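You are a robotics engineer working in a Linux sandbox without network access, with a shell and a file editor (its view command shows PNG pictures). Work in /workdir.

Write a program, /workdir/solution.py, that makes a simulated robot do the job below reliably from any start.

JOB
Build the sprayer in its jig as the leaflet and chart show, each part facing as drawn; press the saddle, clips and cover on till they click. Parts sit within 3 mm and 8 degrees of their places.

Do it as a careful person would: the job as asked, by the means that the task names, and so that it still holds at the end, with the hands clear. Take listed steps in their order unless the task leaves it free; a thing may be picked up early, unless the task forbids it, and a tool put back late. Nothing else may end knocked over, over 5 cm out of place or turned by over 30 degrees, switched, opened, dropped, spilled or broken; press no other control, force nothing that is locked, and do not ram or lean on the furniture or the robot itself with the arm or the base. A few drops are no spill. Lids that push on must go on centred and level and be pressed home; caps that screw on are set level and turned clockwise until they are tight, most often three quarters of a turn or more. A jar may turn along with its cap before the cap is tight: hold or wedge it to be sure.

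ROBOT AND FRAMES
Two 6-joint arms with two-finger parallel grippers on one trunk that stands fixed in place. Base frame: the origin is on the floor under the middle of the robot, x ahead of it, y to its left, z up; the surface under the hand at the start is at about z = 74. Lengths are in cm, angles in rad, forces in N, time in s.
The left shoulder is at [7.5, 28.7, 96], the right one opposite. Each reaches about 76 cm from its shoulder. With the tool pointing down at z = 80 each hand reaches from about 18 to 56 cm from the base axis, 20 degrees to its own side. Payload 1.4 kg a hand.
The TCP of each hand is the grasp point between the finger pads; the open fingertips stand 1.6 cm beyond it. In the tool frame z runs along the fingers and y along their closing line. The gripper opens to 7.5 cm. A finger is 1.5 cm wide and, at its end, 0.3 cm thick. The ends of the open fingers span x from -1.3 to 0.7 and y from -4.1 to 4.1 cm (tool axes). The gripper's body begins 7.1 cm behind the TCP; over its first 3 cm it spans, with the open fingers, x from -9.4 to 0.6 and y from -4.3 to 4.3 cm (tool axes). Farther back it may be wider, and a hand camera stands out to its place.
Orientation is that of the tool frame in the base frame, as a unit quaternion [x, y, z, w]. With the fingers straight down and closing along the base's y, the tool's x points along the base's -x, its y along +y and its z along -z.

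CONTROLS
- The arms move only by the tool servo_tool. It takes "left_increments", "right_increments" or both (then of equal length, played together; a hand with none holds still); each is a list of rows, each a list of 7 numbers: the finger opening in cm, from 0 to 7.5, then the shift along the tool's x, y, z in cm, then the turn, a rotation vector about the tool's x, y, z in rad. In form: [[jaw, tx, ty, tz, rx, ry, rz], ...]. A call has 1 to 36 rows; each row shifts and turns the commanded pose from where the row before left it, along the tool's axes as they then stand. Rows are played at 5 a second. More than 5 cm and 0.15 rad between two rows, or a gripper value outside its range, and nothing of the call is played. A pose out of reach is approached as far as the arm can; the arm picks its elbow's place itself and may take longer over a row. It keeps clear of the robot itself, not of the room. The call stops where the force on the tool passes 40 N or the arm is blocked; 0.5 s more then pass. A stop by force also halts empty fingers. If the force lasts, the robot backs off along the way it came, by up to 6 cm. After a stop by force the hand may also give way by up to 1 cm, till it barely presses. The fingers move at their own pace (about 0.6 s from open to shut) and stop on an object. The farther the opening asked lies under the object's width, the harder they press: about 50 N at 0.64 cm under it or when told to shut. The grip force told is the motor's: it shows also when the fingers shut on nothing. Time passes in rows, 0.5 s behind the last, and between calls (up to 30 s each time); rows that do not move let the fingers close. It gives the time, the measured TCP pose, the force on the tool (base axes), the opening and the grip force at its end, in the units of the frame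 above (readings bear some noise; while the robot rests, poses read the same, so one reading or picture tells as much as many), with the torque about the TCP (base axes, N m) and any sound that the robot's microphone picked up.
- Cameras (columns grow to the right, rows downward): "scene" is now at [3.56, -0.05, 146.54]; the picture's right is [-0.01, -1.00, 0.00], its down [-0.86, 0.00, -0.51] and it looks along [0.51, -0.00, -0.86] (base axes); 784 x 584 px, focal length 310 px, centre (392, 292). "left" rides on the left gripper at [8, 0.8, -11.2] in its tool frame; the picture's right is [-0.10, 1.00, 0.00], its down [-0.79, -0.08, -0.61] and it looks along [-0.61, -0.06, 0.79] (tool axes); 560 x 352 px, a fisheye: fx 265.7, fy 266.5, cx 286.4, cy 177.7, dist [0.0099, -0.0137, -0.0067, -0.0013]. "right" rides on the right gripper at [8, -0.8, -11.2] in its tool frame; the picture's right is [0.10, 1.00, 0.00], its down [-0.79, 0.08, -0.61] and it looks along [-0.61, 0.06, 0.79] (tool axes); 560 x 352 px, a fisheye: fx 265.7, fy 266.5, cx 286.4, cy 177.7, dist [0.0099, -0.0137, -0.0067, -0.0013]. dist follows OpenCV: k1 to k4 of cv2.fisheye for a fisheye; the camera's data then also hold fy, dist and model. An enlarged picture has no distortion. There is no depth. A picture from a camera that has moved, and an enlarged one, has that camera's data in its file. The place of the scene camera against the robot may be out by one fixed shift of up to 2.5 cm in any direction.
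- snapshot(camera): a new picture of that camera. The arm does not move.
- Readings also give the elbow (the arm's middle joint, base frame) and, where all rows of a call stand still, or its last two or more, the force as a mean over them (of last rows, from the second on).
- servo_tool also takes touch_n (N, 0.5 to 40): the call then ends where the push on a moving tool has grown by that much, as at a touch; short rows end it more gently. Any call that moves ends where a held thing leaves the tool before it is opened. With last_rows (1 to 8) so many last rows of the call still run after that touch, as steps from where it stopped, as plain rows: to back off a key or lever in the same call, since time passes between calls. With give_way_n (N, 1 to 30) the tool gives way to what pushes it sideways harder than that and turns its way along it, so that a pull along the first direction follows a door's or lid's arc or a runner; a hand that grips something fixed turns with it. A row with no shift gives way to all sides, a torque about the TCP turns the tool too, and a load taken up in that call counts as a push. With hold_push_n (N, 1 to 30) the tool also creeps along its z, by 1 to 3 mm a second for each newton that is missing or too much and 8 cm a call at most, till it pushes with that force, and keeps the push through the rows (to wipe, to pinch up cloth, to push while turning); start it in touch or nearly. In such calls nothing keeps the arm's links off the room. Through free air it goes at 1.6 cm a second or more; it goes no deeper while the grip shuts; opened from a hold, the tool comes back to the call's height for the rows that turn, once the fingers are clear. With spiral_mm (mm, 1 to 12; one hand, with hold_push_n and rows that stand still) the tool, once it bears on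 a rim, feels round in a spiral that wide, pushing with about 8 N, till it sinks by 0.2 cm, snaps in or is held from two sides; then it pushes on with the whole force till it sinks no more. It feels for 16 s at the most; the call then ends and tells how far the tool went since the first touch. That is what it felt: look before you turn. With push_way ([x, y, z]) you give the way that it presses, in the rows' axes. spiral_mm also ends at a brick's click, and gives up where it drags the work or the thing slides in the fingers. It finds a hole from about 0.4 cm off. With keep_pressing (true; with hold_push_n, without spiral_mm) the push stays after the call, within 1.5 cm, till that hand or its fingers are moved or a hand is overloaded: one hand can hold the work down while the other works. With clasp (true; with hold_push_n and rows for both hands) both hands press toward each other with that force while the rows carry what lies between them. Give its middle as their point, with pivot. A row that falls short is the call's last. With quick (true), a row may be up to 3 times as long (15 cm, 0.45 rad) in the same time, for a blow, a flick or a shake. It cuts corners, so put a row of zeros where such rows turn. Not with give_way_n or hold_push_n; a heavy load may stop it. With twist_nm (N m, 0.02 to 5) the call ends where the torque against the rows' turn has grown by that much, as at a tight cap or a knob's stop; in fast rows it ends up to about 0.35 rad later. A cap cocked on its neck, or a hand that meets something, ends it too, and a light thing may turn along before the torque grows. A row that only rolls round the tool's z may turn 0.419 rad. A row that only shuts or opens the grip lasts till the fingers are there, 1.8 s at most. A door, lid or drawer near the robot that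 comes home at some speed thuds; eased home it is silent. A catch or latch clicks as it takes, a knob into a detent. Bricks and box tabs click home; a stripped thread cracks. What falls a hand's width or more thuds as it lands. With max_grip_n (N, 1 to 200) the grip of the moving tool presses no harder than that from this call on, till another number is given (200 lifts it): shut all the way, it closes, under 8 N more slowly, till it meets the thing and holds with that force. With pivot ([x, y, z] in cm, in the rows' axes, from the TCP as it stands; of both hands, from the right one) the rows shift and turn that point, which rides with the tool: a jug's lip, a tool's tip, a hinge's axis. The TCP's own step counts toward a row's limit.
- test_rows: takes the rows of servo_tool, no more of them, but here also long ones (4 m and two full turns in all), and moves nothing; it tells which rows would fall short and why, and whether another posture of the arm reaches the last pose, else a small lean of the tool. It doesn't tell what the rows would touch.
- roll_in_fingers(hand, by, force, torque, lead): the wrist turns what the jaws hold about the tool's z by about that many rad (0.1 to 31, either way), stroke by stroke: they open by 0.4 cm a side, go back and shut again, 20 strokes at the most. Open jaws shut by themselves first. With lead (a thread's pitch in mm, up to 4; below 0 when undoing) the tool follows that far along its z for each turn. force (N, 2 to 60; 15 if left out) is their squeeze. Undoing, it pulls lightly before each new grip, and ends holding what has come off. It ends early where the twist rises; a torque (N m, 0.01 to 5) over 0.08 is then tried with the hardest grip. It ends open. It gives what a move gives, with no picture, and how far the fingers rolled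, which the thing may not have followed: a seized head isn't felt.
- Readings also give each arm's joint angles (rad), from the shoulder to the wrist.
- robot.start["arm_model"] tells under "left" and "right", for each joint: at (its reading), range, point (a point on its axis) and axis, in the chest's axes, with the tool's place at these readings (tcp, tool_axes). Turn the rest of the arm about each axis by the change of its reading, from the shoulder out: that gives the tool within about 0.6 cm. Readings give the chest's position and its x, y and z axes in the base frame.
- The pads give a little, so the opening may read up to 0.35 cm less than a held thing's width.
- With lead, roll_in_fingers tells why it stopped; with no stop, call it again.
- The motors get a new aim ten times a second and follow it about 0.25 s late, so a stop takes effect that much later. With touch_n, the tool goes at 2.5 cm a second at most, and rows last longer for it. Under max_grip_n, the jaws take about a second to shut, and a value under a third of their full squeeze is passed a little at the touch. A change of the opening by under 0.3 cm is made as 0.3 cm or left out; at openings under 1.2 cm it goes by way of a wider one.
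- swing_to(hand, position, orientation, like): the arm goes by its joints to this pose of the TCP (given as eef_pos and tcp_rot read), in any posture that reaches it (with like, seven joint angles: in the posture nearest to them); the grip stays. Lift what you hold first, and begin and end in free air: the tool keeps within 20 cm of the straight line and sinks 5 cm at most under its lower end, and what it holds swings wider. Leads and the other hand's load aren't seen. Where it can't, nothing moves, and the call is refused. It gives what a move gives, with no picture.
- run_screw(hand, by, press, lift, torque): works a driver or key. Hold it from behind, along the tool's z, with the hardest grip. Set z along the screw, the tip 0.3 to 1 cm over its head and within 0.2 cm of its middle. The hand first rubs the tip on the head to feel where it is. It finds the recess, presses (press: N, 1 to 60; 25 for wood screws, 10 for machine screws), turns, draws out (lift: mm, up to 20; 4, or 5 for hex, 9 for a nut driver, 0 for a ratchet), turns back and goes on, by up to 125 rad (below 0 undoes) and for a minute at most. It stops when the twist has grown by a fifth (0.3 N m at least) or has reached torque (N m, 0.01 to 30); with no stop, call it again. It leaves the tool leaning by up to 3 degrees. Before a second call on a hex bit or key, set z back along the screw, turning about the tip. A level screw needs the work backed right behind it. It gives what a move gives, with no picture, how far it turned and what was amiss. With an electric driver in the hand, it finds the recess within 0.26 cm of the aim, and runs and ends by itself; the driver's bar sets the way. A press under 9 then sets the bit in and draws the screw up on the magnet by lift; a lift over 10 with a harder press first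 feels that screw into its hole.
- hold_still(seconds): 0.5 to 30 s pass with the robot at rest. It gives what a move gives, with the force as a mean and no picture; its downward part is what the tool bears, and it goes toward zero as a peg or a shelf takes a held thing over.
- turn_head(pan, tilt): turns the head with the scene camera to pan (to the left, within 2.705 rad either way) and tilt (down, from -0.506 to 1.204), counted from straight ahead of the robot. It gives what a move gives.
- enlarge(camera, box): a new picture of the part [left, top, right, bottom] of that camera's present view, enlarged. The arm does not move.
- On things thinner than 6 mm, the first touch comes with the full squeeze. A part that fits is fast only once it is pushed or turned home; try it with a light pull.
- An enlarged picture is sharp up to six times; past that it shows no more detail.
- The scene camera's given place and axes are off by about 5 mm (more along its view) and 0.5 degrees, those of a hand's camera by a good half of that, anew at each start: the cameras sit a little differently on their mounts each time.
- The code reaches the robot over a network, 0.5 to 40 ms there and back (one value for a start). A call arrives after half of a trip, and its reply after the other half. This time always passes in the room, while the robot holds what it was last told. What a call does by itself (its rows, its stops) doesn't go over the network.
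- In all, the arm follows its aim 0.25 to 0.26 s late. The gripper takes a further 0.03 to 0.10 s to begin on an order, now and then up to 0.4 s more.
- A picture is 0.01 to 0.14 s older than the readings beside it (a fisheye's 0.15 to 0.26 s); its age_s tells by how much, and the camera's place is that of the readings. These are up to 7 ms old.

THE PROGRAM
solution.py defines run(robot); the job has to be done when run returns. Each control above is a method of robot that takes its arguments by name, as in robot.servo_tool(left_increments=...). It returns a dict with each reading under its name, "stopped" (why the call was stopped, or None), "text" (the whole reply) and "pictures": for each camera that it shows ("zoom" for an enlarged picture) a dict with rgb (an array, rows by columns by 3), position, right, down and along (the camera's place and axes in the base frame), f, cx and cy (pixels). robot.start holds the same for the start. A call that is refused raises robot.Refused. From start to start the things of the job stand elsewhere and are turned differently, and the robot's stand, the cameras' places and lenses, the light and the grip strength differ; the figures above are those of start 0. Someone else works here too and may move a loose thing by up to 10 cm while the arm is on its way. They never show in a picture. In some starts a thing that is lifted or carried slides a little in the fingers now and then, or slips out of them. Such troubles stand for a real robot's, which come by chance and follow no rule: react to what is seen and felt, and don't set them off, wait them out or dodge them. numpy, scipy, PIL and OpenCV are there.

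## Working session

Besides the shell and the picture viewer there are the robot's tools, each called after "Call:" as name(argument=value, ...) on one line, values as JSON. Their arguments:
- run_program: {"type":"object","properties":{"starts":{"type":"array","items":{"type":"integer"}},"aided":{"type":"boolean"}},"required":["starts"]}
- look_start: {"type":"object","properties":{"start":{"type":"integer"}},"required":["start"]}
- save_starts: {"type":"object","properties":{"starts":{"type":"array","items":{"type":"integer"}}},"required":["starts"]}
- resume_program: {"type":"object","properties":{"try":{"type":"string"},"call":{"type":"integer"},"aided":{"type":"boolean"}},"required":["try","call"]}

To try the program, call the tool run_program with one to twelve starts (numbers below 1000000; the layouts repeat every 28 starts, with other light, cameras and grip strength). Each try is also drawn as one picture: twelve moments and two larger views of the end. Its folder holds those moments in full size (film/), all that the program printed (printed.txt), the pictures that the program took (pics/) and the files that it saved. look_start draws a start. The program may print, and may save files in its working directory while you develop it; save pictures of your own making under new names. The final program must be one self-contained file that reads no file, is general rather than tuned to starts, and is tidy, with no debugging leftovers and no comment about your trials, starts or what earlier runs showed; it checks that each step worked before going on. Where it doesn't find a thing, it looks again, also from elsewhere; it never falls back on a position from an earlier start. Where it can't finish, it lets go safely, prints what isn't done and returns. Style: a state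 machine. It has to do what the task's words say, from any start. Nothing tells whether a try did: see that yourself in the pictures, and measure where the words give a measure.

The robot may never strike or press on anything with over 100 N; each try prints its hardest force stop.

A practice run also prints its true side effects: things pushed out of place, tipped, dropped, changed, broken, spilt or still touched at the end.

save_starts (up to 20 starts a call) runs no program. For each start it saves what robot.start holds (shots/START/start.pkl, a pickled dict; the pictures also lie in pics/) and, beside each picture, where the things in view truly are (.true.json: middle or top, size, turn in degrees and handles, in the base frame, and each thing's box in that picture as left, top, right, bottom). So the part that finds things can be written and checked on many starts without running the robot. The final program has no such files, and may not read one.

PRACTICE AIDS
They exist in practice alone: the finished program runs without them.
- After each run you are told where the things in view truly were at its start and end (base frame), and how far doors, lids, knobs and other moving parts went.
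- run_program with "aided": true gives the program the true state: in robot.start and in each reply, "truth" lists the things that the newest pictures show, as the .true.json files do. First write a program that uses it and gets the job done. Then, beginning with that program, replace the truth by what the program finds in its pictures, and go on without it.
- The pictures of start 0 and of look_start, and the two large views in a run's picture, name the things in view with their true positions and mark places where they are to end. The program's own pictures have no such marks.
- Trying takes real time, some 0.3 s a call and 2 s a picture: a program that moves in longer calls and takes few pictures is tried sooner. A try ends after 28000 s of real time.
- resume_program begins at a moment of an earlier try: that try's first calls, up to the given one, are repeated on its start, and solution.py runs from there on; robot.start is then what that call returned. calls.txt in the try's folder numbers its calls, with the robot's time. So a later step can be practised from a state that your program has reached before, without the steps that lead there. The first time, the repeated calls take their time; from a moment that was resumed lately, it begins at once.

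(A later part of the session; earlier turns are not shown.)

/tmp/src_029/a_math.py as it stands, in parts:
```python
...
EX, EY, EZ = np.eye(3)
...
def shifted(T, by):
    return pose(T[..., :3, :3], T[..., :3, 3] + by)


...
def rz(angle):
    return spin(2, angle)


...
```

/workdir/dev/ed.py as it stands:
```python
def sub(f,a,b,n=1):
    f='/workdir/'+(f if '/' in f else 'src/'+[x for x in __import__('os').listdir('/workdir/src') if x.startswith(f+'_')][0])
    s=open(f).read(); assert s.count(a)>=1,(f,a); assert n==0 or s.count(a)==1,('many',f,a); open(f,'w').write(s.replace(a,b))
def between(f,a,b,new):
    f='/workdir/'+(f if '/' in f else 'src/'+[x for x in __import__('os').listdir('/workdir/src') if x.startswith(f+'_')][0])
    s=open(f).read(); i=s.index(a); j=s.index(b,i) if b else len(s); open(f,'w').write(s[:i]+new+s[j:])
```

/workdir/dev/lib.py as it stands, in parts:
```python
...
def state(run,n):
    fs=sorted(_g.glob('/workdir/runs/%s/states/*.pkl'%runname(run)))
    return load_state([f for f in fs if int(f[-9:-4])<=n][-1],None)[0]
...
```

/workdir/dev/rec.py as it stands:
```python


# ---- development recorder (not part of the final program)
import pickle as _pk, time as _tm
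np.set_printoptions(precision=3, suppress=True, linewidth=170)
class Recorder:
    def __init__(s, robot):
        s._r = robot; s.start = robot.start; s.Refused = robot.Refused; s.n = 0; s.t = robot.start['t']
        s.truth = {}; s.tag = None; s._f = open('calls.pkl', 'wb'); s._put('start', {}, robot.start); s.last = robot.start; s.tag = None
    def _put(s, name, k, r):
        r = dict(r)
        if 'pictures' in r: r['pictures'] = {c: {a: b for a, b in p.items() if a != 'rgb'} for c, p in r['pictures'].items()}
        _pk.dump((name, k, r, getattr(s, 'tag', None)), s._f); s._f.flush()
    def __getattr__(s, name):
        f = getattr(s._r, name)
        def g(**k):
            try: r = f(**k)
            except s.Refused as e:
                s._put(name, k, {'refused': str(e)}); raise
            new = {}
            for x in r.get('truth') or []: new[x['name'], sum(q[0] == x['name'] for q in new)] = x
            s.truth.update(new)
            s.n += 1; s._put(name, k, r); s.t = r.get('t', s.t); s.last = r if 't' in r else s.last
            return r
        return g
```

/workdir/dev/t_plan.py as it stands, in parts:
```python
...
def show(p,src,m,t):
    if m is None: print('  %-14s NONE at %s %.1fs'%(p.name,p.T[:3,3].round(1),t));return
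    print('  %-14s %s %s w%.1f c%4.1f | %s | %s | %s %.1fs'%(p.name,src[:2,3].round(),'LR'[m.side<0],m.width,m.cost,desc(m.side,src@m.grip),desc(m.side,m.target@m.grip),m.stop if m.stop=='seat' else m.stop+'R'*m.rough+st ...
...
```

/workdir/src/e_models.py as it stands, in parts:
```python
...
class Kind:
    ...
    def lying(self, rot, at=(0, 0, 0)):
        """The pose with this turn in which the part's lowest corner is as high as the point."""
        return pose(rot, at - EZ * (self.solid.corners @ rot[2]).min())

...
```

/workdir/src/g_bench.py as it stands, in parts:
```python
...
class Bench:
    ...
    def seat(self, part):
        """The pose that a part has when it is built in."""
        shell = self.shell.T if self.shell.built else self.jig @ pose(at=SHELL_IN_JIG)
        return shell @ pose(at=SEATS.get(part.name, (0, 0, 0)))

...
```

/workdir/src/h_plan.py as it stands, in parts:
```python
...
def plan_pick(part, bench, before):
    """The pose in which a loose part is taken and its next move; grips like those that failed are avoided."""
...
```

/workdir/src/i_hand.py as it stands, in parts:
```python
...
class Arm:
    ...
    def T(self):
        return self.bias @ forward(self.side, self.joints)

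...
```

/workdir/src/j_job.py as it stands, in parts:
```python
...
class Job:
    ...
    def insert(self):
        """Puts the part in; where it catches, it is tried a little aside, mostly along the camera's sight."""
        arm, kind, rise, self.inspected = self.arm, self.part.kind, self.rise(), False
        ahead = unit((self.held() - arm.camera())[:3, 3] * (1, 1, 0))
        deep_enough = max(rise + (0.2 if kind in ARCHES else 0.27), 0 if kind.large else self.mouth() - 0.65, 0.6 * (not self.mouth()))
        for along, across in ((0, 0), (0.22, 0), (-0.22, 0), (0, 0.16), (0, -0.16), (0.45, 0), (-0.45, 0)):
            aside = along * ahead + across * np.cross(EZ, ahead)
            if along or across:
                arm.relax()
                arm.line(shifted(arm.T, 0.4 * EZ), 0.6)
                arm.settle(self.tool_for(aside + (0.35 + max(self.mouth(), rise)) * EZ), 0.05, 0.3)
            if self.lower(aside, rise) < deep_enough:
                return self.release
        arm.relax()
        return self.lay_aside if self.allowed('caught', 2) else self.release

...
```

View /tmp/a.png

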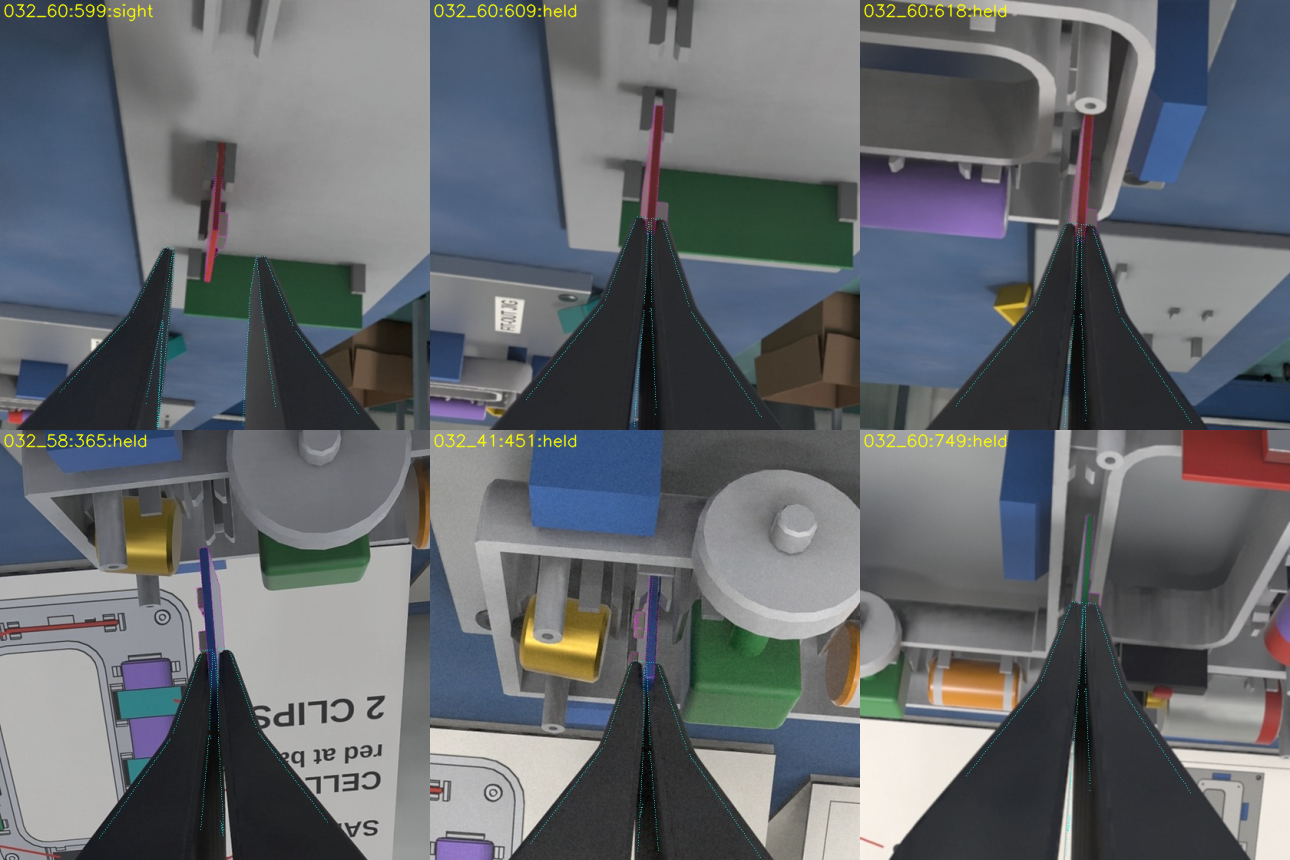

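```bash
cd /workdir/dev; python3 - <<'EOF'
from ed import *
sub('j','''        for along, across in ((0, 0), (0.22, 0), (-0.22, 0), (0, 0.16), (0, -0.16), (0.45, 0), (-0.45, 0)):
''','''        offsets = [(0, 0), (0.22, 0), (-0.22, 0), (0, 0.16), (0, -0.16), (0.45, 0), (-0.45, 0)]
        if kind.thin and self.move.width < 1:
            offsets = [(0, 0), (-0.25, 0), (0.25, 0), (-0.5, 0), (0.5, 0), (0, 0.16), (0, -0.16), (-0.75, 0), (0.75, 0)]
        for along, across in offsets:
''')
EOF
grep -n "^FINGER = " -A8 ../src/e_models.py; grep -n "def levelled" -A10 ../src/e_models.py;  grep -n "^BLOCK" -A3 ../src/e_models.py | cut -c1-170; cat > t_flat.py <<'EOF'
from t_plan import *
b=state('032_start56',600).bench
for i in (6,9,10):
  p=b.parts[i];p.built=False;k=p.kind
  for lie in k.lies:
    if abs(lie[2,k.flat_axis])<.9: continue
    for at,yaw in(((36,10,74),.3),((40,-25,74),2.),((52,25,74),4)):
        for lift in (float(sys.argv[1]),):
            p.T=shifted(k.lying(rz(yaw)@lie,at),lift*EZ);t=time.time();src,m=plan_pick(p,b,());print('%.2f'%(p.T[2,3]-74-lift),end='');show(p,src,m,time.time()-t)
  p.T=b.seat(p);p.built=True
EOF
python3 t_flat.py 0.3
```

```text
322:FINGER = np.array([(1.58, -0.58, 0.56, 0.0, 0.23), (-1.2, -3.1, 0.58, 0.03, 0.68), (-3.6, -5.35, 0.6, 0.12, 1.62),
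323-                   (-4.5, -6.5, 0.6, 0.15, 2.0), (-5.3, -9.4, 0.6, 0.2, 2.3), (-7.1, -9.4, 0.6, 0.2, 2.5)])
324-
325-
326-def finger_at(z, column):
327-    return np.interp(z, FINGER[::-1, 0], FINGER[::-1, column])
328-
329-
330-def hand_solid(gap):
228:    def levelled(self, T):
229-        """The nearest pose in which the part lies on a face, and the angle to it."""
230-        if self.round_axis is None:
231-            ups = np.vstack([T[:3, :3].T, -T[:3, :3].T])
232-        else:
233-            axis = T[:3, self.round_axis]
234-            ups = unit([axis, -axis, EZ - axis * axis[2]])
235-        up = ups[ups[:, 2].argmax()]
236-        return pose(aligning(up, EZ) @ T[:3, :3], T[:3, 3]), angle_between(up, EZ)
237-
238-
128:BLOCKS = [(1, 9.426, 1, (-5.01, -1.5)), (1, 0.156, -1, (-5.01, -1.5)), (0, -9.293, -1, (3.03, 6.55)),
129-          (0, 9.348, 1, (5.04, 8.05)), (0, 9.237, 1, (-10.28, -8.05)), (0, 2.823, -1, (-10.28, -8.05))]
130:BLOCK_THICKNESS, BLOCK_HEIGHT = 1.25, 2.82
131-
132-
133-def jig_solid():
0.28  lamp board     [36. 10.] L w3.7 c 1.9 | t 0 az -99 r 0 sl14.4 | t 0 az -99 r 0 sl 9.7 | tableR[33.  0.] 1.7s
0.28  lamp board     [ 40. -25.] R w3.9 c 2.4 | t12 az -75 r 0 sl19.1 | t12 az -45 r 0 sl12.9 | tableR[33. -0.] 0.6s
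0.28  lamp board     [52. 25.] L w3.6 c 1.9 | t 0 az-108 r 0 sl 5.1 | t 0 az-108 r 0 sl13.6 | tableR[33. -0.] 0.9s
0.08  lamp board     [36. 10.] L w3.7 c 2.0 | t 0 az  81 r 0 sl14.4 | t 0 az  81 r 0 sl 9.7 | tableR[33.  0.] 1.0s
0.08  lamp board     [ 40. -25.] R w3.9 c 2.6 | t12 az -75 r 0 sl19.1 | t12 az -45 r 0 sl12.9 | tableR[33. -0.] 0.6s
0.08  lamp board     [52. 25.] L w3.6 c 2.0 | t 0 az  72 r 0 sl 5.1 | t 0 az  72 r 0 sl13.6 | tableR[33. -0.] 0.7s
0.39  charging board [36. 10.] L w3.0 c 2.0 | t 0 az 171 r 0 sl14.4 | t 0 az 171 r 0 sl 9.7 | tableR[33.  0.] 1.5s
0.39  charging board [ 40. -25.] R w4.6 c 2.8 | t 6 az -75 r 0 sl18.8 | t 6 az -45 r 0 sl13.1 | tableR[33.  0.] 0.8s
0.39  charging board [52. 25.] L w4.3 c 2.0 | t 0 az 162 r 0 sl 5.1 | t 0 az 162 r 0 sl13.6 | tableR[33. -0.] 0.7s
0.08  charging board [36. 10.] L w3.0 c 2.0 | t 0 az  -9 r 0 sl14.4 | t 0 az  -9 r 0 sl 9.7 | tableR[33.  0.] 0.8s
0.08  charging board [ 40. -25.] R w4.6 c 2.8 | t 6 az -75 r 0 sl18.8 | t 6 az -45 r 0 sl13.1 | tableR[33.  0.] 0.9s
0.08  charging board [52. 25.] L w4.0 c19.4 | t30 az  49 r 0 sl14.5 | t50 az -91 r 0 sl15.5 | block[44.  7.] 0.3s
0.08  control board  [36. 10.] L w3.1 c 2.0 | t 0 az -99 r 0 sl14.7 | t 0 az -99 r 0 sl 3.8 | tableR[50. 15.] 1.9s
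0.08  control board  [ 40. -25.] R w3.9 c 3.4 | t21 az -75 r 0 sl19.2 | t21 az -75 r 0 sl10.1 | tableR[ 50. -44.] 0.6s
0.08  control board  [52. 25.] L w3.2 c 2.0 | t 0 az-108 r 0 sl 5.1 | t 0 az-108 r 0 sl 5.6 | tableR[50. 15.] 0.6s
0.36  control board  [36. 10.] L w3.1 c 2.0 | t 0 az  81 r 0 sl14.7 | t 0 az  81 r 0 sl 3.8 | tableR[50. 15.] 0.8s
0.36  control board  [ 40. -25.] R w3.9 c 3.4 | t21 az -75 r 0 sl19.2 | t21 az -75 r 0 sl10.1 | tableR[ 50. -44.] 0.5s
0.36  control board  [52. 25.] L w3.2 c 2.0 | t 0 az  72 r 0 sl 5.1 | t 0 az  72 r 0 sl 5.6 | tableR[50. 15.] 0.6s
```

```bash
cd /workdir; wc -l src/*; cat dev/mk.sh; ls runs | tail -15; ls dev
```

```text
   125 src/a_math.py
   126 src/b_solid.py
   293 src/c_fit.py
    68 src/d_arm.py
   367 src/e_models.py
   282 src/f_finder.py
   167 src/g_bench.py
   450 src/h_plan.py
   287 src/i_hand.py
   633 src/j_job.py
  2798 total
#!/bin/bash
# dev build; usage: mk.sh '{"stop":...}'
cd /workdir
echo "${1:-{\}}" > dev/opt.json
rm -f dev/halt
( echo "import os; os.environ['OMP_NUM_THREADS']=os.environ['OPENBLAS_NUM_THREADS']='1'"; cat src/[a-z]_*.py dev/rec.py dev/notes.py ) > solution.py
python3 -c "import ast;ast.parse(open('solution.py').read())" && python3 -m pyflakes solution.py 2>/dev/null | head
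029_start34
029_start40
029_start42
030_start15
031_start15
032_start37
032_start38
032_start39
032_start41
032_start45
032_start56
032_start58
032_start59
032_start60
032_start68
a1.py
a2.py
an.py
attic
brief.sh
d_jet.py
e1.py
e2.py
e3.py
e4.py
e5.py
e6.py
ed.py
err.py
h1.py
j1.py
j2.py
j3.py
j4.py
j5.py
j7.py
jetlib.py
jt.py
kin.py
kin0.py
lead.py
lg.sh
lib.py
m_arch.py
m_arch2.py
m_block.py
m_cal0.py
m_col.py
m_col2.py
m_cover.py
m_fing.py
m_held.py
m_jet.py
m_jig.py
m_jump.py
m_parts.py
m_sag.py
m_shell.py
m_slid2.py
m_slid3.py
m_slide.py
m_slip.py
m_trail.py
m_tries.py
mk.sh
mkx.sh
notes.py
opt.json
ov.py
ov2.py
p1.py
rec.py
sum.py
t.py
t2.py
t_cal.py
t_face.py
t_find.py
t_fing.py
t_flat.py
t_ho.py
t_hue.py
t_kit.py
t_m.py
t_plan.py
t_seq.py
t_sight.py
t_sight2.py
t_x.py
t_x2.py
tr.py
util.py
x1.py
x2.py
x_a.py
x_p1.py
x_press.py
xlib.py
```

```bash
cd /workdir; cat src/j_job.py
```

```text
# ---------------------------------------------------------------- the job

GRIP_FORCE, ARCH_FORCE, PINCH_FORCE = 30, 12, 6
SEATING_FORCE, PRESS_FORCES = 4, (17, 23, 29)
STEP = 0.45


def backed_off(tool, by, up=0.0):
    return shifted(tool, up * EZ - by * tool[:3, 2])


def grip_depth(part, grip):
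    """How far the tool has to back off till its fingers are clear of the part."""
    points = apply(inv(grip), skin_points(part.solid))
    near = (np.abs(points[:, 1]) < 4.5) & (points[:, 0] < 1.0) & (points[:, 0] > finger_at(points[:, 2], 1) - 0.4)
    return TIP + 0.5 - points[near, 2].min(initial=0.0)


class Job:
    """The state machine. Each state is a method that returns the next state."""

    def __init__(self, robot):
        self.robot, self.bench = robot, Bench()
        self.arms = {side: Arm(robot, name) for name, side in SIDES.items()}
        self.arm = self.arms[1]
        self.ready = self.inspected = self.holding = self.ending = False
        self.part, self.before = None, ()
        self.move = self.grip = self.first_grip = self.seating = None
        self.tries, self.doubts = Counter(), []

    def run(self, state):
        while state is not None:
            checkpoint(self, state)  #dev
            try:
                state = state()
            except (Stopped, self.robot.Refused, ValueError):
                note_stop(self)  #dev
                self.ending |= not self.allowed('recover', 8)
                state = self.recover if not self.ending or self.allowed('end', 4) else None
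        missing = [part.name for part in self.bench.parts if not part.built]
        if missing:
            print('Not done: ' + ', '.join(missing))
        if self.doubts:
            print('Not surely in place: ' + ', '.join(dict.fromkeys(self.doubts)))
        if not missing and not self.doubts:
            print('The sprayer is built.')

    def allowed(self, what, times):
        """Counts a try at something for the present part, and tells whether it is still within its number."""
        self.tries[self.part and self.part.name, what] += 1
        return self.tries[self.part and self.part.name, what] <= times

    def go(self, side, tool):
        """Takes an empty hand to a pose, with the other one out of its way."""
        relief = self.bench.relief()
        self.arm = self.arms[-side]
        self.arm.park(relief)
        self.arm = self.arms[side]
        self.arm.travel(tool, relief)

    def clear_hands(self):
        relief = self.bench.relief()
        for self.arm in (self.arm, self.arms[-self.arm.side]):
            self.arm.park(relief)

    # ------------------------------------------------------------ finding things

    def overview(self):
        """A sharp picture of the whole table, with both hands out of the way."""
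        self.clear_hands()
        wide = self.robot.snapshot(camera='scene')['pictures']['scene']
        size = np.array(wide['rgb'].shape[1::-1])
        corners = [[size / 2 + np.array([(i, j), (i + 1, j + 1)]) * size * wide['f'] / 1760 for i in range(-2, 2)]
                   for j in (-1, 0)]
        tiles = [[self.robot.enlarge(camera='scene', box=box.ravel().tolist())['pictures']['zoom'] for box in row]
                 for row in corners]
        view = View.of(dict(tiles[0][0], rgb=np.vstack([np.hstack([tile['rgb'] for tile in row]) for row in tiles])))
        view.T = View.of(wide).T
        return view

    def set_up(self):
        """Finds the jig, measures both arms against it, and finds the parts."""
        bench = self.bench
        for pan, tilt in ((0, 1.0), (0, 0.92), (0.2, 1.06), (-0.2, 1.06)):
            self.robot.turn_head(pan=pan, tilt=tilt)
            if bench.find_jig(self.overview()):
                break
        else:
            return self.finish
        calibration = Calibration(self.arms, bench)
        for arm in self.arms.values():
            arm.jaw, found = 4.0, 0
            for T in calibration.viewpoints(arm):
                if found < 7:
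                    self.go(arm.side, T)
                    found += calibration.observe(arm)
            note('cal', arm.name, found, len(calibration.finger_views))  #dev
            if found < 3:
                return self.set_up if self.allowed('set up', 1) else self.finish
        note('calibration', calibration.unknowns[:12], calibration.unknowns[12:], (calibration.misfits(calibration.unknowns) ** 2).sum(1).round())  #dev
        self.ready = True
        return self.survey

    def survey(self):
        """Finds where all loose things lie now."""
        view = self.overview()
        self.bench.survey(view)
        note_bench(self, view)  #dev
        return self.choose

    def choose(self):
        """Takes up the leaflet's next part; before the shell, those that have to be moved early."""
        bench = self.bench
        todo = [part for part in bench.parts if not part.built]
        if not todo or self.ending:
            return self.finish
        self.part, self.before = todo[0], ()
        if self.part is bench.shell:
            for i, part in enumerate(todo[1:-1], 1):
                if not part.stays and (part.T is None or must_move_early(part, bench, todo[:i])):
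                    self.part, self.before = part, todo[:i]
                    break
        if self.part.T is None:
            return self.search
        if bench.in_shell(self.part):
            return self.plan if self.part.measured else self.check
        return self.inspect if self.part.kind is COVER and not self.inspected else self.plan

    def search(self):
        """Looks over the table for a part; where that fails, at its seat, and from above with a hand's camera."""
        part, bench = self.part, self.bench
        if not self.allowed('search', 8):
            return self.finish
        self.survey()
        if part.T is None and self.seating and self.allowed('search seat', 1):
            part.T = bench.seat(part)
            return self.check
        places = [bench.jig[:3, 3] + (x, y, 0) for y in (0, 18, -18, 36, -36) for x in (8, -6, -20)]
        for place in [part.last_seen] * (part.last_seen is not None) + places:
            if part.T is not None or part.kind.large:
                break
            place = np.r_[place[:2], TABLE_Z + 2]
            found = plan_view(place, bench.relief(), 27, ARMS)
            if found:
                self.arms[found[0]].jaw = WIDE_OPEN
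                self.go(*found)
                bench.find_small(self.arm.look(place, 16, []), [part])
                note('scan', place, part.T is not None)  #dev
        part.stays |= part.T is None
        return self.choose if part.T is not None or self.allowed('miss', 2) else self.finish

    def sighted(self, T, anew=True):
        """Where the hand's camera sees the loose part that should be at T; None if it isn't near.

        Anew, and where the view allows it, every way in which the part might lie there is considered.
        """
        part, arm, bench = self.part, self.arm, self.bench
        kind, others = part.kind, bench.backdrop([part])
        if kind.large:
            view = arm.look(blend(arm.T, T, 0.5)[:3, 3], 13, others)
        else:
            view = arm.look(T[:3, 3], 2 * kind.reach + 1.5, others)
        if part.measured:
            return T if self.anchor(view, T, anew) else None
        if anew and not kind.large and not kind.thin and view.T[2, 2] < -0.4:
            quality, seen = sight(kind, view, T[:3, 3], bench.ground(), 0.15, T)
        else:
            doubt, turns = 0.6 if anew else 0.2, (0.01, 0.01, 0.04) if kind.large else (0.02, 0.02, 0.04 if kind.thin else 0.1)
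            info = spread((doubt, doubt, doubt / 2.5), turns)
            if kind.thin and kind.levelled(T)[1] > 0.05:
                info = spread((doubt, doubt, doubt / 2.5), 0.03 + 0.15 * np.eye(3)[1 - kind.flat_axis], T)
            fits = [fit_pose(part.solid, T @ flip, [view], info, 0.35, search=1.6 * doubt)
                    for flip in FLIPS[:4 if anew and kind.thin else 1]]
            fit = fits[np.argmax([bias * fit.count * (fit.score - 0.35) for bias, fit in zip((1.3, 1.1, 1, 1), fits)])]
            quality, seen = fit.score - 0.2, fit.T
        note_fit(self, 'sight', view, part, T, seen, quality)  #dev
        return kind.nearest_twin(faced(kind, seen, [view]), T) if quality > 0.18 else None

    def anchor(self, view, T, first):
        """Corrects the arm's bias by where a view shows the shell, else all the work; the part in hand is at T."""
        bench, arm, part = self.bench, self.arm, self.part
        others, views = view.others, [view]
        marks = [(bench.work(), bench.jig, [others[0], others[-1]])] * 2
        if bench.shell.built and not part.kind.large:
            marks.insert(0, (SHELL.solid, bench.shell.T, [thing for thing in others if thing[0] is not SHELL.solid]))
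            if first:
                views.insert(0, arm.look(blend(T, bench.shell.T, 0.3)[:3, 3], 13, others[:-1]))
        best = (0.0, None)
        for (solid, base, around), doubt in zip(marks, (0.35, 0.35, 1.3)[-len(marks):] if first else (0.12, 0.35)):
            if best[0] < 0.5:
                for each in views:
                    each.others = around + [(part.solid, T)]
                fit = fit_pose(solid, base, views, spread(doubt, doubt / 30), 0.25, arm.T[:3, 3], 1.5 * doubt)
                note_fit(self, 'base', views[0], None, base, fit.T, fit.score, solid, count=fit.count)  #dev
                if fit.score > best[0] + 0.07:
                    best = fit.score, base @ inv(fit.T)
        view.others = others
        found = best[0] > (0.3 if part.kind is COVER else 0.37)
        if found:
            arm.correct(best[1], view)
        return found

    def inspect(self):
        """Measures how the shell has shifted in the jig, as the cover will hide most of it."""
        bench, self.inspected = self.bench, True
        found = plan_view(bench.shell.middle(), bench.relief(), 27, (self.arm.side, -self.arm.side))
        if found:
            self.arms[found[0]].jaw = WIDE_OPEN
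            self.go(*found)
            bench.follow_shell(self.arm.look(bench.shell.middle(), 15, []))
        return self.choose

    # ------------------------------------------------------------ picking a part up

    def plan(self):
        """Chooses the part's next move; one that sits badly and has no better grip is taken back as it was put in."""
        part, bench = self.part, self.bench
        if not self.allowed('plan', 14):
            return self.finish
        source, move = plan_pick(part, bench, self.before)
        if part.measured and self.seating and (move is None or move.rough) and self.allowed('take back', 2):
            tool = shifted(self.seating.target @ self.seating.grip, -0.1 * EZ)
            source, move = part.T, self.seating._replace(grip=inv(part.T) @ tool, stop='aside')
        self.move = move
        note_move(self, source)  #dev
        if self.move is None:
            if self.before and not self.allowed('no early plan', 1):
                part.stays = True
                return self.choose
            if part.measured and part.kind.apart(part.T, bench.seat(part))[0] < 0.5:
                self.doubts.append(part.name)
                return self.accept
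            part.lose()
            return self.search if self.allowed('no plan', 2) else self.finish
        part.T, self.grip = source, self.move.grip
        return self.approach

    def opening(self, tool):
        """The widest opening for which there is room round the part."""
        relief, least = self.bench.relief(), self.move.width + 2 * (0.3 if self.move.stop == 'aside' else PICK_SPARE)
        extras = [more for more in (0.25, 0.5) if relief.sunk(apply(tool, finger_cloud(least, more + 0.25)), 0.2) < 0]
        return min(WIDE_OPEN, least + 2 * max(extras, default=0))

    def approach(self):
        """Brings the open fingers round the part, sighting it twice on the way."""
        part, depth = self.part, grip_depth(self.part, self.grip)
        arm = self.arms[self.move.side]
        arm.jaw = self.opening(part.T @ self.grip)
        self.go(arm.side, backed_off(part.T @ self.grip, depth + 2.5, 1.0))
        for last in (False, True):
            seen = self.sighted(part.T, not last)
            if seen is None:
                part.failures.append((arm.side, self.grip))
                self.bench.ghosts.append((part.kind, part.T[:3, 3]))
                part.lose()
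                return self.search
            shift, angle = part.kind.apart(seen, part.T)
            part.T = seen
            if shift > 1.0 or angle > 0.2:
                return self.plan
            arm.reach(backed_off(seen @ self.grip, depth), 0.1 if last else 0.3, 0.35)
        arm.reach(part.T @ self.grip, 0.08, 0.1)
        miss = (arm.T - part.T @ self.grip)[:3, 3]
        note('reach', miss, arm.force, 'open', arm.jaw - self.move.width)  #dev
        if 0.15 < miss[2] < 0.55 and norm(miss[:2]) > 0.15:
            arm.relax()
            part.T = shifted(part.T, miss[2] * EZ)
            arm.reach(shifted(part.T @ self.grip, 0.1 * EZ), 0.08, 0.15)
            miss = (arm.T - part.T @ self.grip)[:3, 3]
            note('reach again', miss, arm.force)  #dev
        return self.grasp if norm(miss) < 0.45 else self.let_go

    def gripping(self):
        least = 0 if self.move.rough else self.move.width - (0.5 if self.part.kind.snaps else 0.33)
        return max(least, 0.015) < self.arm.gap < self.move.width + 0.1

    def grasp(self):
        part, arm = self.part, self.arm
        planned = inv(self.grip)
        off = twist_between(planned, inv(arm.T) @ part.T, np.zeros(3))
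        self.grip = self.first_grip = inv(moved(planned, off * (1, 0, 1, 0, 1, 0), np.zeros(3)))
        arm.set_jaw(0, ARCH_FORCE if part.kind in ARCHES else GRIP_FORCE)
        note('gap', arm.gap, self.move.width, 'F', arm.force)  #dev
        if not self.gripping():
            return self.let_go
        self.holding, part.measured = True, False
        arm.line(shifted(arm.T, 2.5 * EZ))
        if self.measure_grip(self.look_at_load(), 0.6, not part.kind.thin) or self.move.rough:
            askew = part.kind.apart(inv(self.grip), planned)[1] > 0.2 and not part.kind.large
            return self.lay_aside if self.move.stop == 'aside' or askew and self.move.stop == 'seat' else self.carry
        arm.line(shifted(arm.T, -2.2 * EZ))
        return self.let_go

    def let_go(self):
        """Gives up a grip; the part is then sighted anew."""
        arm, tool = self.arm, self.arm.T
        self.holding = False
        self.part.failures.append((arm.side, self.move.grip))
        arm.relax()
        arm.set_jaw(max(arm.gap, self.move.width) + 2 * PICK_SPARE)
        arm.line(backed_off(tool, grip_depth(self.part, self.grip) + 1.5, 1.0))
        return self.relocate

    def relocate(self):
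        part = self.part
        part.measured = False
        if not self.bench.in_shell(part):
< truncated lines 310-350 >
...      fingers = apply(seat @ self.grip, finger_cloud(self.move.width, 0.1))
        least, planned = 0.25 * self.part.kind.snaps + 0.15 * (self.part.kind is COVER), (self.move.target - seat)[2, 3]
        return float(np.clip(self.bench.relief([self.part]).sunk(fingers) + 0.1, least, planned + 0.6))

    def mouth(self):
        """How far above its place the part begins to enter it."""
        return self.part.kind.entry if self.move.stop in ('seat', 'slot') else 0.0

    def tool_for(self, offset):
        """The tool's pose that has the held part at its place, or so far from it."""
        held = self.held()
        place = self.bench.seat(self.part) if self.move.stop == 'seat' else self.move.target
        return self.part.kind.nearest_twin(shifted(place, offset), held) @ self.grip

    def carry(self):
        part, arm, move = self.part, self.arm, self.move
        goal = shifted(move.target, (self.mouth() + 1.3) * EZ) @ self.grip
        if move.stop == 'table':
            goal = shifted(move.target, 1.5 * EZ) @ move.grip
        elif not reachable(arm.side, move.target @ self.grip @ LEANS[:len(LEANS) * 3 // 4]).any():
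            return self.lay_aside
        arm.travel(goal, self.bench.relief([part]), apply(inv(self.grip), skin_points(part.solid)[::3]))
        return self.put_down if move.stop == 'table' else self.align

    def lay_aside(self):
        """Plans to put the held part down, so that it can be taken better."""
        part, arm = self.part, self.arm
        part.failures.append((arm.side, self.move.grip))
        arm.line(shifted(arm.T, 3 * EZ))
        in_hand, move = plan_put_down(part, self.bench, arm.side, self.grip)
        if move is None or not self.allowed('lay aside', 4):
            move = self.move._replace(target=part.T, grip=self.grip, stop='slot' if part.kind.thin else 'table')
        else:
            self.grip = self.first_grip = inv(in_hand)
        self.move = move
        note_move(self, self.held())  #dev
        return self.carry

    def align(self):
        """Brings the part just over the mouth of its place."""
        part, arm, anchored = self.part, self.arm, False
        for looks in range(4):
            view = self.look_at_load()
            if not self.measure_grip(view, 0.3) and not looks and self.allowed('unseen', 1):
                return self.lay_aside
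            anchored |= self.anchor(view, self.held(), not anchored)
            goal = arm.attainable(self.tool_for((0.35 + max(self.mouth(), self.rise())) * EZ))
            error = twist_between(arm.T, goal, self.held()[:3, 3])
            note('align', error[:3], error[3:] / DEG)  #dev
            if looks > 1 and error[2] < -0.7 and self.allowed('held up', 2):
                arm.relax()
                return self.lay_aside
            arm.settle(goal, 0.05, 0.3)
            if norm(error[:2]) < 0.15 and abs(error[2]) < 0.5 and norm(error[3:]) * part.kind.reach < 0.25:
                break
        return self.lay_aside if not anchored and self.move.stop == 'seat' and self.allowed('adrift', 1) else self.insert

    def lower(self, aside, rise):
        """Lowers the part in short steps, and tells how far above its place it stays.

        It is steered on the way till its place guides it; from there on it goes straight down.
        """
        arm, closing = self.arm, self.part.kind is COVER
        goal, guided = self.tool_for(aside + rise * EZ), self.mouth() - (0.3 if closing else 0.65) - rise
        left, stalls = (arm.T - goal)[2, 3], 0
        while left > 0.07 and stalls < 2:
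            step = STEP if left > guided else left
            over = goal if left > guided else shifted(arm.T, -left * EZ)
            arm.line(shifted(over, max(left - step, -0.1) * EZ), 0.2 if closing else 0.5)
            if (arm.T - goal)[2, 3] > max(guided, 0.07):
                arm.steer(goal, 0.09)
            stalls += left - (arm.T - goal)[2, 3] < 0.3 * min(step, left)
            left = (arm.T - goal)[2, 3]
            note('  step', (arm.T - goal)[:3, 3], arm.force)  #dev
        for _ in range(2):
            if (arm.T - goal)[2, 3] > 0.25 and arm.force[2] < 4:
                arm.push(-1.5 * EZ, arm.T[:3, 3])
                note('  push', (arm.T - goal)[:3, 3], arm.force)  #dev
        view = self.look_at_load()
        self.measure_grip(view, 0.3)
        self.anchor(view, self.held(), False)
        note('inserted rise', rise, (arm.T - self.tool_for(np.zeros(3)))[:3, 3])  #dev
        return (arm.T - self.tool_for(np.zeros(3)))[2, 3]

    def insert(self):
        """Puts the part in; where it catches, it is tried a little aside, mostly along the camera's sight."""
        arm, kind, rise, self.inspected = self.arm, self.part.kind, self.rise(), False
        ahead = unit((self.held() - arm.camera())[:3, 3] * (1, 1, 0))
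        deep_enough = max(rise + (0.2 if kind in ARCHES else 0.27), 0 if kind.large else self.mouth() - 0.65, 0.6 * (not self.mouth()))
        offsets = [(0, 0), (0.22, 0), (-0.22, 0), (0, 0.16), (0, -0.16), (0.45, 0), (-0.45, 0)]
        if kind.thin and self.move.width < 1:
            offsets = [(0, 0), (-0.25, 0), (0.25, 0), (-0.5, 0), (0.5, 0), (0, 0.16), (0, -0.16), (-0.75, 0), (0.75, 0)]
        for along, across in offsets:
            aside = along * ahead + across * np.cross(EZ, ahead)
            if along or across:
                arm.relax()
                arm.line(shifted(arm.T, 0.4 * EZ), 0.6)
                arm.settle(self.tool_for(aside + (0.35 + max(self.mouth(), rise)) * EZ), 0.05, 0.3)
            if self.lower(aside, rise) < deep_enough:
                return self.release
        arm.relax()
        return self.lay_aside if self.allowed('caught', 2) else self.release

    def put_down(self):
        """Sets the part on a level spot."""
        part, arm, target = self.part, self.arm, self.move.target
        self.measure_grip(self.look_at_load(), 0.3)
        tool = target @ self.move.grip
        T = part.kind.nearest_twin(tool @ inv(self.grip), target)
        level = part.kind.levelled(T)[0] if part.kind.levelled(target)[1] < 0.05 else T
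        floor = apply(target, part.solid.corners)[:, 2].min()
        goal = part.kind.lying(level[:3, :3], (*level[:2, 3], floor)) @ inv(T) @ tool
        goal = goal if reachable(arm.side, goal) else tool
        arm.reach(shifted(goal, 0.5 * EZ), 0.3, 0.3)
        arm.line(shifted(goal, -0.2 * EZ), 0.5)
        note('down', twist_between(arm.T, goal, goal[:3, 3]), arm.force)  #dev
        return self.release

    def release(self):
        """Opens the fingers as far as there is room, and backs off along them."""
        part, arm, width = self.part, self.arm, self.move.width
        part.T, tool, relief = self.held(), arm.T, self.bench.relief([part])
        spares = [spare for spare in (0.3, PICK_SPARE) if relief.sunk(apply(tool, finger_cloud(width, spare + 0.15))) < 0]
        arm.relax()
        self.holding = False
        self.seating = self.move._replace(grip=self.grip, target=part.T) if self.move.stop == 'seat' else None
        arm.set_jaw(width + 2 * max(spares, default=RELEASE_SPARE))
        note('released', arm.gap, (arm.T - tool)[:3, 3])  #dev
        depth = grip_depth(part, self.grip)
        arm.line(backed_off(tool, depth), 0.8)
        arm.line(backed_off(tool, depth + 1.5, 1.0))
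        note_truth(self)  #dev
        return self.check if self.move.stop == 'seat' else self.relocate

    # ------------------------------------------------------------ checking, mending and pressing

    def look_at_part(self):
        """A view of the part in work, made true by the shell or the jig; none if they aren't seen."""
        part, arm = self.part, self.arm
        view = arm.look(blend(arm.T, part.T, 0.7 if part.kind.large else 1)[:3, 3],
                        14 if part.kind.large else max(4.5, part.kind.reach + 2), self.bench.backdrop([part]))
        return [view] if self.anchor(view, part.T, True) else []

    def fit_in_shell(self, views):
        """The pose of the part in work that fits these views best; if it isn't at its seat, it may be turned."""
        part = self.part
        seat = part.kind.nearest_twin(self.bench.seat(part), part.T)
        starts = [(part.T, 0.6)] + [(seat, 0)] * (part.kind.apart(part.T, seat)[0] < 3)
        fits = [fit_pose(part.solid, T, views, spread(0.3, 0.12), 0.3, search=search) for T, search in starts]
        if max(fit.score for fit in fits) < 0.55 and not part.kind.large:
            T = starts[-1][0]
            fits += [fit_pose(part.solid, moved(T, np.r_[0, 0, 0.2, angle * axis], T[:3, 3]), views, spread(0.5, 0.2), 0.45, search=0.7)
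                     for axis in T[:3, :3].T for angle in (-0.6, -0.3, 0.3, 0.6)]
        fit = max(fits, key=lambda fit: fit.score)
        return fit._replace(T=faced(part.kind, fit.T, views))

    def check(self):
        """Measures from two or three sides how the part lies in its seat."""
        part, bench, kind = self.part, self.bench, self.part.kind
        if not self.allowed('check', 14):
            return self.finish
        near_hand = norm((self.arm.T - part.T)[:3, 3]) < (16 if kind.large else 9)
        views, fit = self.look_at_part() if near_hand else [], None
        for looks in range(3):
            rays = [unit(part.T[:3, 3] - view.T[:3, 3]) for view in views]
            facing = part.T[:3, kind.flat_axis] * kind.thin
            found = plan_view(part.middle(), bench.relief(), 27 if kind.large else 19, (self.arm.side, -self.arm.side), rays, facing)
            if found:
                self.arms[found[0]].jaw = 6.0
                self.go(*found)
                views = self.look_at_part() + views
            if len(views) < 2:
                continue
            fit = self.fit_in_shell(views)
            shift, angle = kind.apart(fit.T, bench.seat(part))
            for k, view in enumerate(views): note_fit(self, 'placed%d' % k, view, part, kind.nearest_twin(bench.seat(part), fit.T), fit.T, fit.score, count=fit.count, quiet=k)  #dev
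            note('CHECK', part.name, shift, angle / DEG)  #dev
            leeway = 1.6 if part.clicked else 1.0 if len(views) < 3 else 1.3
            if fit.score > 0.42 and shift < 0.2 * leeway and angle < (5.5 + 3 * (kind is JET)) * DEG * leeway ** 0.7:
                part.T = fit.T
                return self.press if kind.snaps and not part.clicked and self.allowed('press', 3) else self.accept
            if len(views) > 2 or fit.score > 0.5 and kind.snaps and not part.clicked:
                break
        if fit is None or fit.score < 0.35:
            part.lose()
            return self.search
        part.T, part.measured = fit.T, True
        return self.mend

    def mend(self):
        """Chooses how to set right a part that doesn't sit well: by a pinch, a press, or a new grip."""
        part, seat = self.part, self.bench.seat(self.part)
        aside, angle = norm((part.T - seat)[:2, 3]), part.kind.apart(part.T, seat)[1]
        if part.clicked and not part.kind.large:
            self.doubts.append(part.name)
            return self.accept
        if aside < 0.45 and angle < 30 * DEG:
            turned = abs(rotvec(part.kind.nearest_twin(part.T, seat) @ inv(seat))[2]) > 0.5 * angle
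            if part.kind is JET and self.seating and turned and self.allowed('pinch', 2):
                return self.pinch
            if angle < 20 * DEG and self.allowed('press', 3):
                return self.press
        return self.plan

    def pinch(self):
        """Squares the part by shutting the fingers lightly where they let go of it."""
        self.move, self.grip = self.seating, self.seating.grip
        part, tool, arm = self.part, self.move.target @ self.grip, self.arms[self.move.side]
        depth, arm.jaw = grip_depth(part, self.grip), self.move.width + 2 * PICK_SPARE
        self.go(arm.side, backed_off(tool, depth + 1.5, 1.0))
        self.look_at_part()
        arm.reach(backed_off(tool, depth), 0.2, 0.3)
        arm.reach(tool, 0.08, 0.15)
        arm.set_jaw(0, PINCH_FORCE)
        note('pinch', arm.gap)  #dev
        return self.release

    def press(self):
        """Presses the part down with the fingertips: one that snaps till it clicks, any other lightly."""
        part, bench, kind = self.part, self.bench, self.part.kind
        T = kind.nearest_twin(part.T, bench.seat(part))
        for spot in kind.press_at:
            point = apply(T, spot)
            across = T[:3, kind.flat_axis] * (kind in ARCHES)
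            found = not part.clicked and plan_press(point, bench.relief(), across, part.presses)
            if not found:
                continue
            part.presses.append(found)
            side, tool = found
            arm = self.arms[side]
            arm.jaw = PRESS_GAP
            self.go(side, shifted(tool, 2 * EZ))
            note('press', arm.name, _desc(side, tool))  #dev
            self.look_at_part()
            for force in PRESS_FORCES if kind.snaps else [SEATING_FORCE]:
                if not part.clicked:
                    arm.reach(shifted(tool, 0.5 * EZ), 0.06, 0.2)
                    arm.line(shifted(tool, -0.1 * EZ), 0.5)
                    note('touch', (arm.T - tool)[:3, 3], arm.force)  #dev
                    part.clicked = arm.press(point, force) and kind.snaps
                    arm.line(shifted(tool, 2 * EZ))
                    note_truth(self)  #dev
        self.arm.set_jaw(4.0)
        return self.check

    def accept(self):
        part, bench = self.part, self.bench
        part.T, part.built = part.T if part is bench.shell else bench.seat(part), True
        if part.kind.snaps and not part.clicked:
            self.doubts.append(part.name)
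        self.seating = None
        note_truth(self, True)  #dev
        return self.choose

    # ------------------------------------------------------------ troubles and the end

    def recover(self):
        """After a move that was stopped: lifts the hand, and goes on with its load or looks for the part."""
        part, arm, bench = self.part, self.arm, self.bench
        arm.resume()
        if self.holding and self.gripping():
            arm.line(shifted(arm.T, 1.5 * EZ))
            return self.carry if self.allowed('carry on', 1) and not self.ending else self.lay_aside
        if self.holding:
            T, self.holding = self.held(), False
            part.T = shifted(T, bench.relief([part]).sunk(apply(T, part.solid.corners)) * EZ)
        arm.line(backed_off(arm.T, 2.0, 2.0))
        if not self.ready:
            return self.finish if self.ending else self.set_up
        if part is not None and part.T is not None and not part.built:
            part.measured = False
            if not bench.in_shell(part):
                part.lose()
        return self.choose

    def finish(self):
        self.clear_hands()


def run(robot):
    robot = Recorder(robot)  #dev
    if resumed(robot): return  #dev
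    job = Job(robot)
    job.run(job.set_up)
```

```bash
cd /workdir; sed -n 305,355p src/j_job.py
```

```text
    def relocate(self):
        part = self.part
        part.measured = False
        if not self.bench.in_shell(part):
            seen = self.sighted(part.T)
            if seen is None:
                part.lose()
            part.T = seen
        return self.survey if part is self.bench.shell and self.tries[part.name, 'caught'] else self.choose

    def held(self):
        return self.arm.T @ inv(self.grip)

    def look_at_load(self):
        part, arm = self.part, self.arm
        middle = blend(arm.T, self.held(), 0.5 if part.kind.large else 1)[:3, 3]
        return arm.look(middle, 13 if part.kind.large else max(4.5, part.kind.reach + 1.5), self.bench.backdrop([part]))

    def measure_grip(self, view, search, may_turn=False):
        """Measures how the part lies in the fingers, where it may have slid, and tells whether it is seen there."""
        part, arm, T = self.part, self.arm, self.held()
        tcp, square, pitch = arm.T[:3, 3], *((0.03, 0.1) if part.kind.large else (0.01, 0.015))
        info = spread(0.3, 0.2) if self.move.rough else spread((0.12, 0.03, 0.12), (square, pitch, square), arm.T)
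        fit = fit_pose(part.solid, T, [view], info, 0.3, tcp, search, arm.T @ inv(self.first_grip))
        if fit.score < (0.45 if may_turn else 0.3):
            info = spread((0.4, 0.03, 0.4), (square, 0.15 if may_turn else pitch, square), arm.T)
            angles = (0, -0.25, 0.25, -0.5, 0.5) if may_turn else (0,)
            starts = [moved(T, np.r_[0, 0, 0, angle * arm.T[:3, 1]], tcp) for angle in angles]
            slid = max((fit_pose(part.solid, start, [view], info, 0.35, tcp, 1.2) for start in starts), key=lambda fit: fit.score)
            if slid.score > max(0.45, fit.score + 0.17) and slid.count > 0.7 * fit.count:
                note('SLID', fit.score, slid.score)  #dev
                fit, self.first_grip = slid, inv(slid.T) @ arm.T
        note_fit(self, 'held', view, part, T, fit.T, fit.score, count=fit.count)  #dev
        if fit.score > 0.3:
            self.grip = inv(fit.T) @ arm.T
        return fit.score > 0.16

    # ------------------------------------------------------------ putting it in

    def rise(self):
        """How far above its seat the part is to be let go, so that neither it nor the fingers bear on anything."""
        if self.move.stop != 'seat':
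            return 0.0
        seat = self.part.kind.nearest_twin(self.bench.seat(self.part), self.move.target)
        fingers = apply(seat @ self.grip, finger_cloud(self.move.width, 0.1))
        least, planned = 0.25 * self.part.kind.snaps + 0.15 * (self.part.kind is COVER), (self.move.target - seat)[2, 3]
        return float(np.clip(self.bench.relief([self.part]).sunk(fingers) + 0.1, least, planned + 0.6))

    def mouth(self):
        """How far above its place the part begins to enter it."""
```

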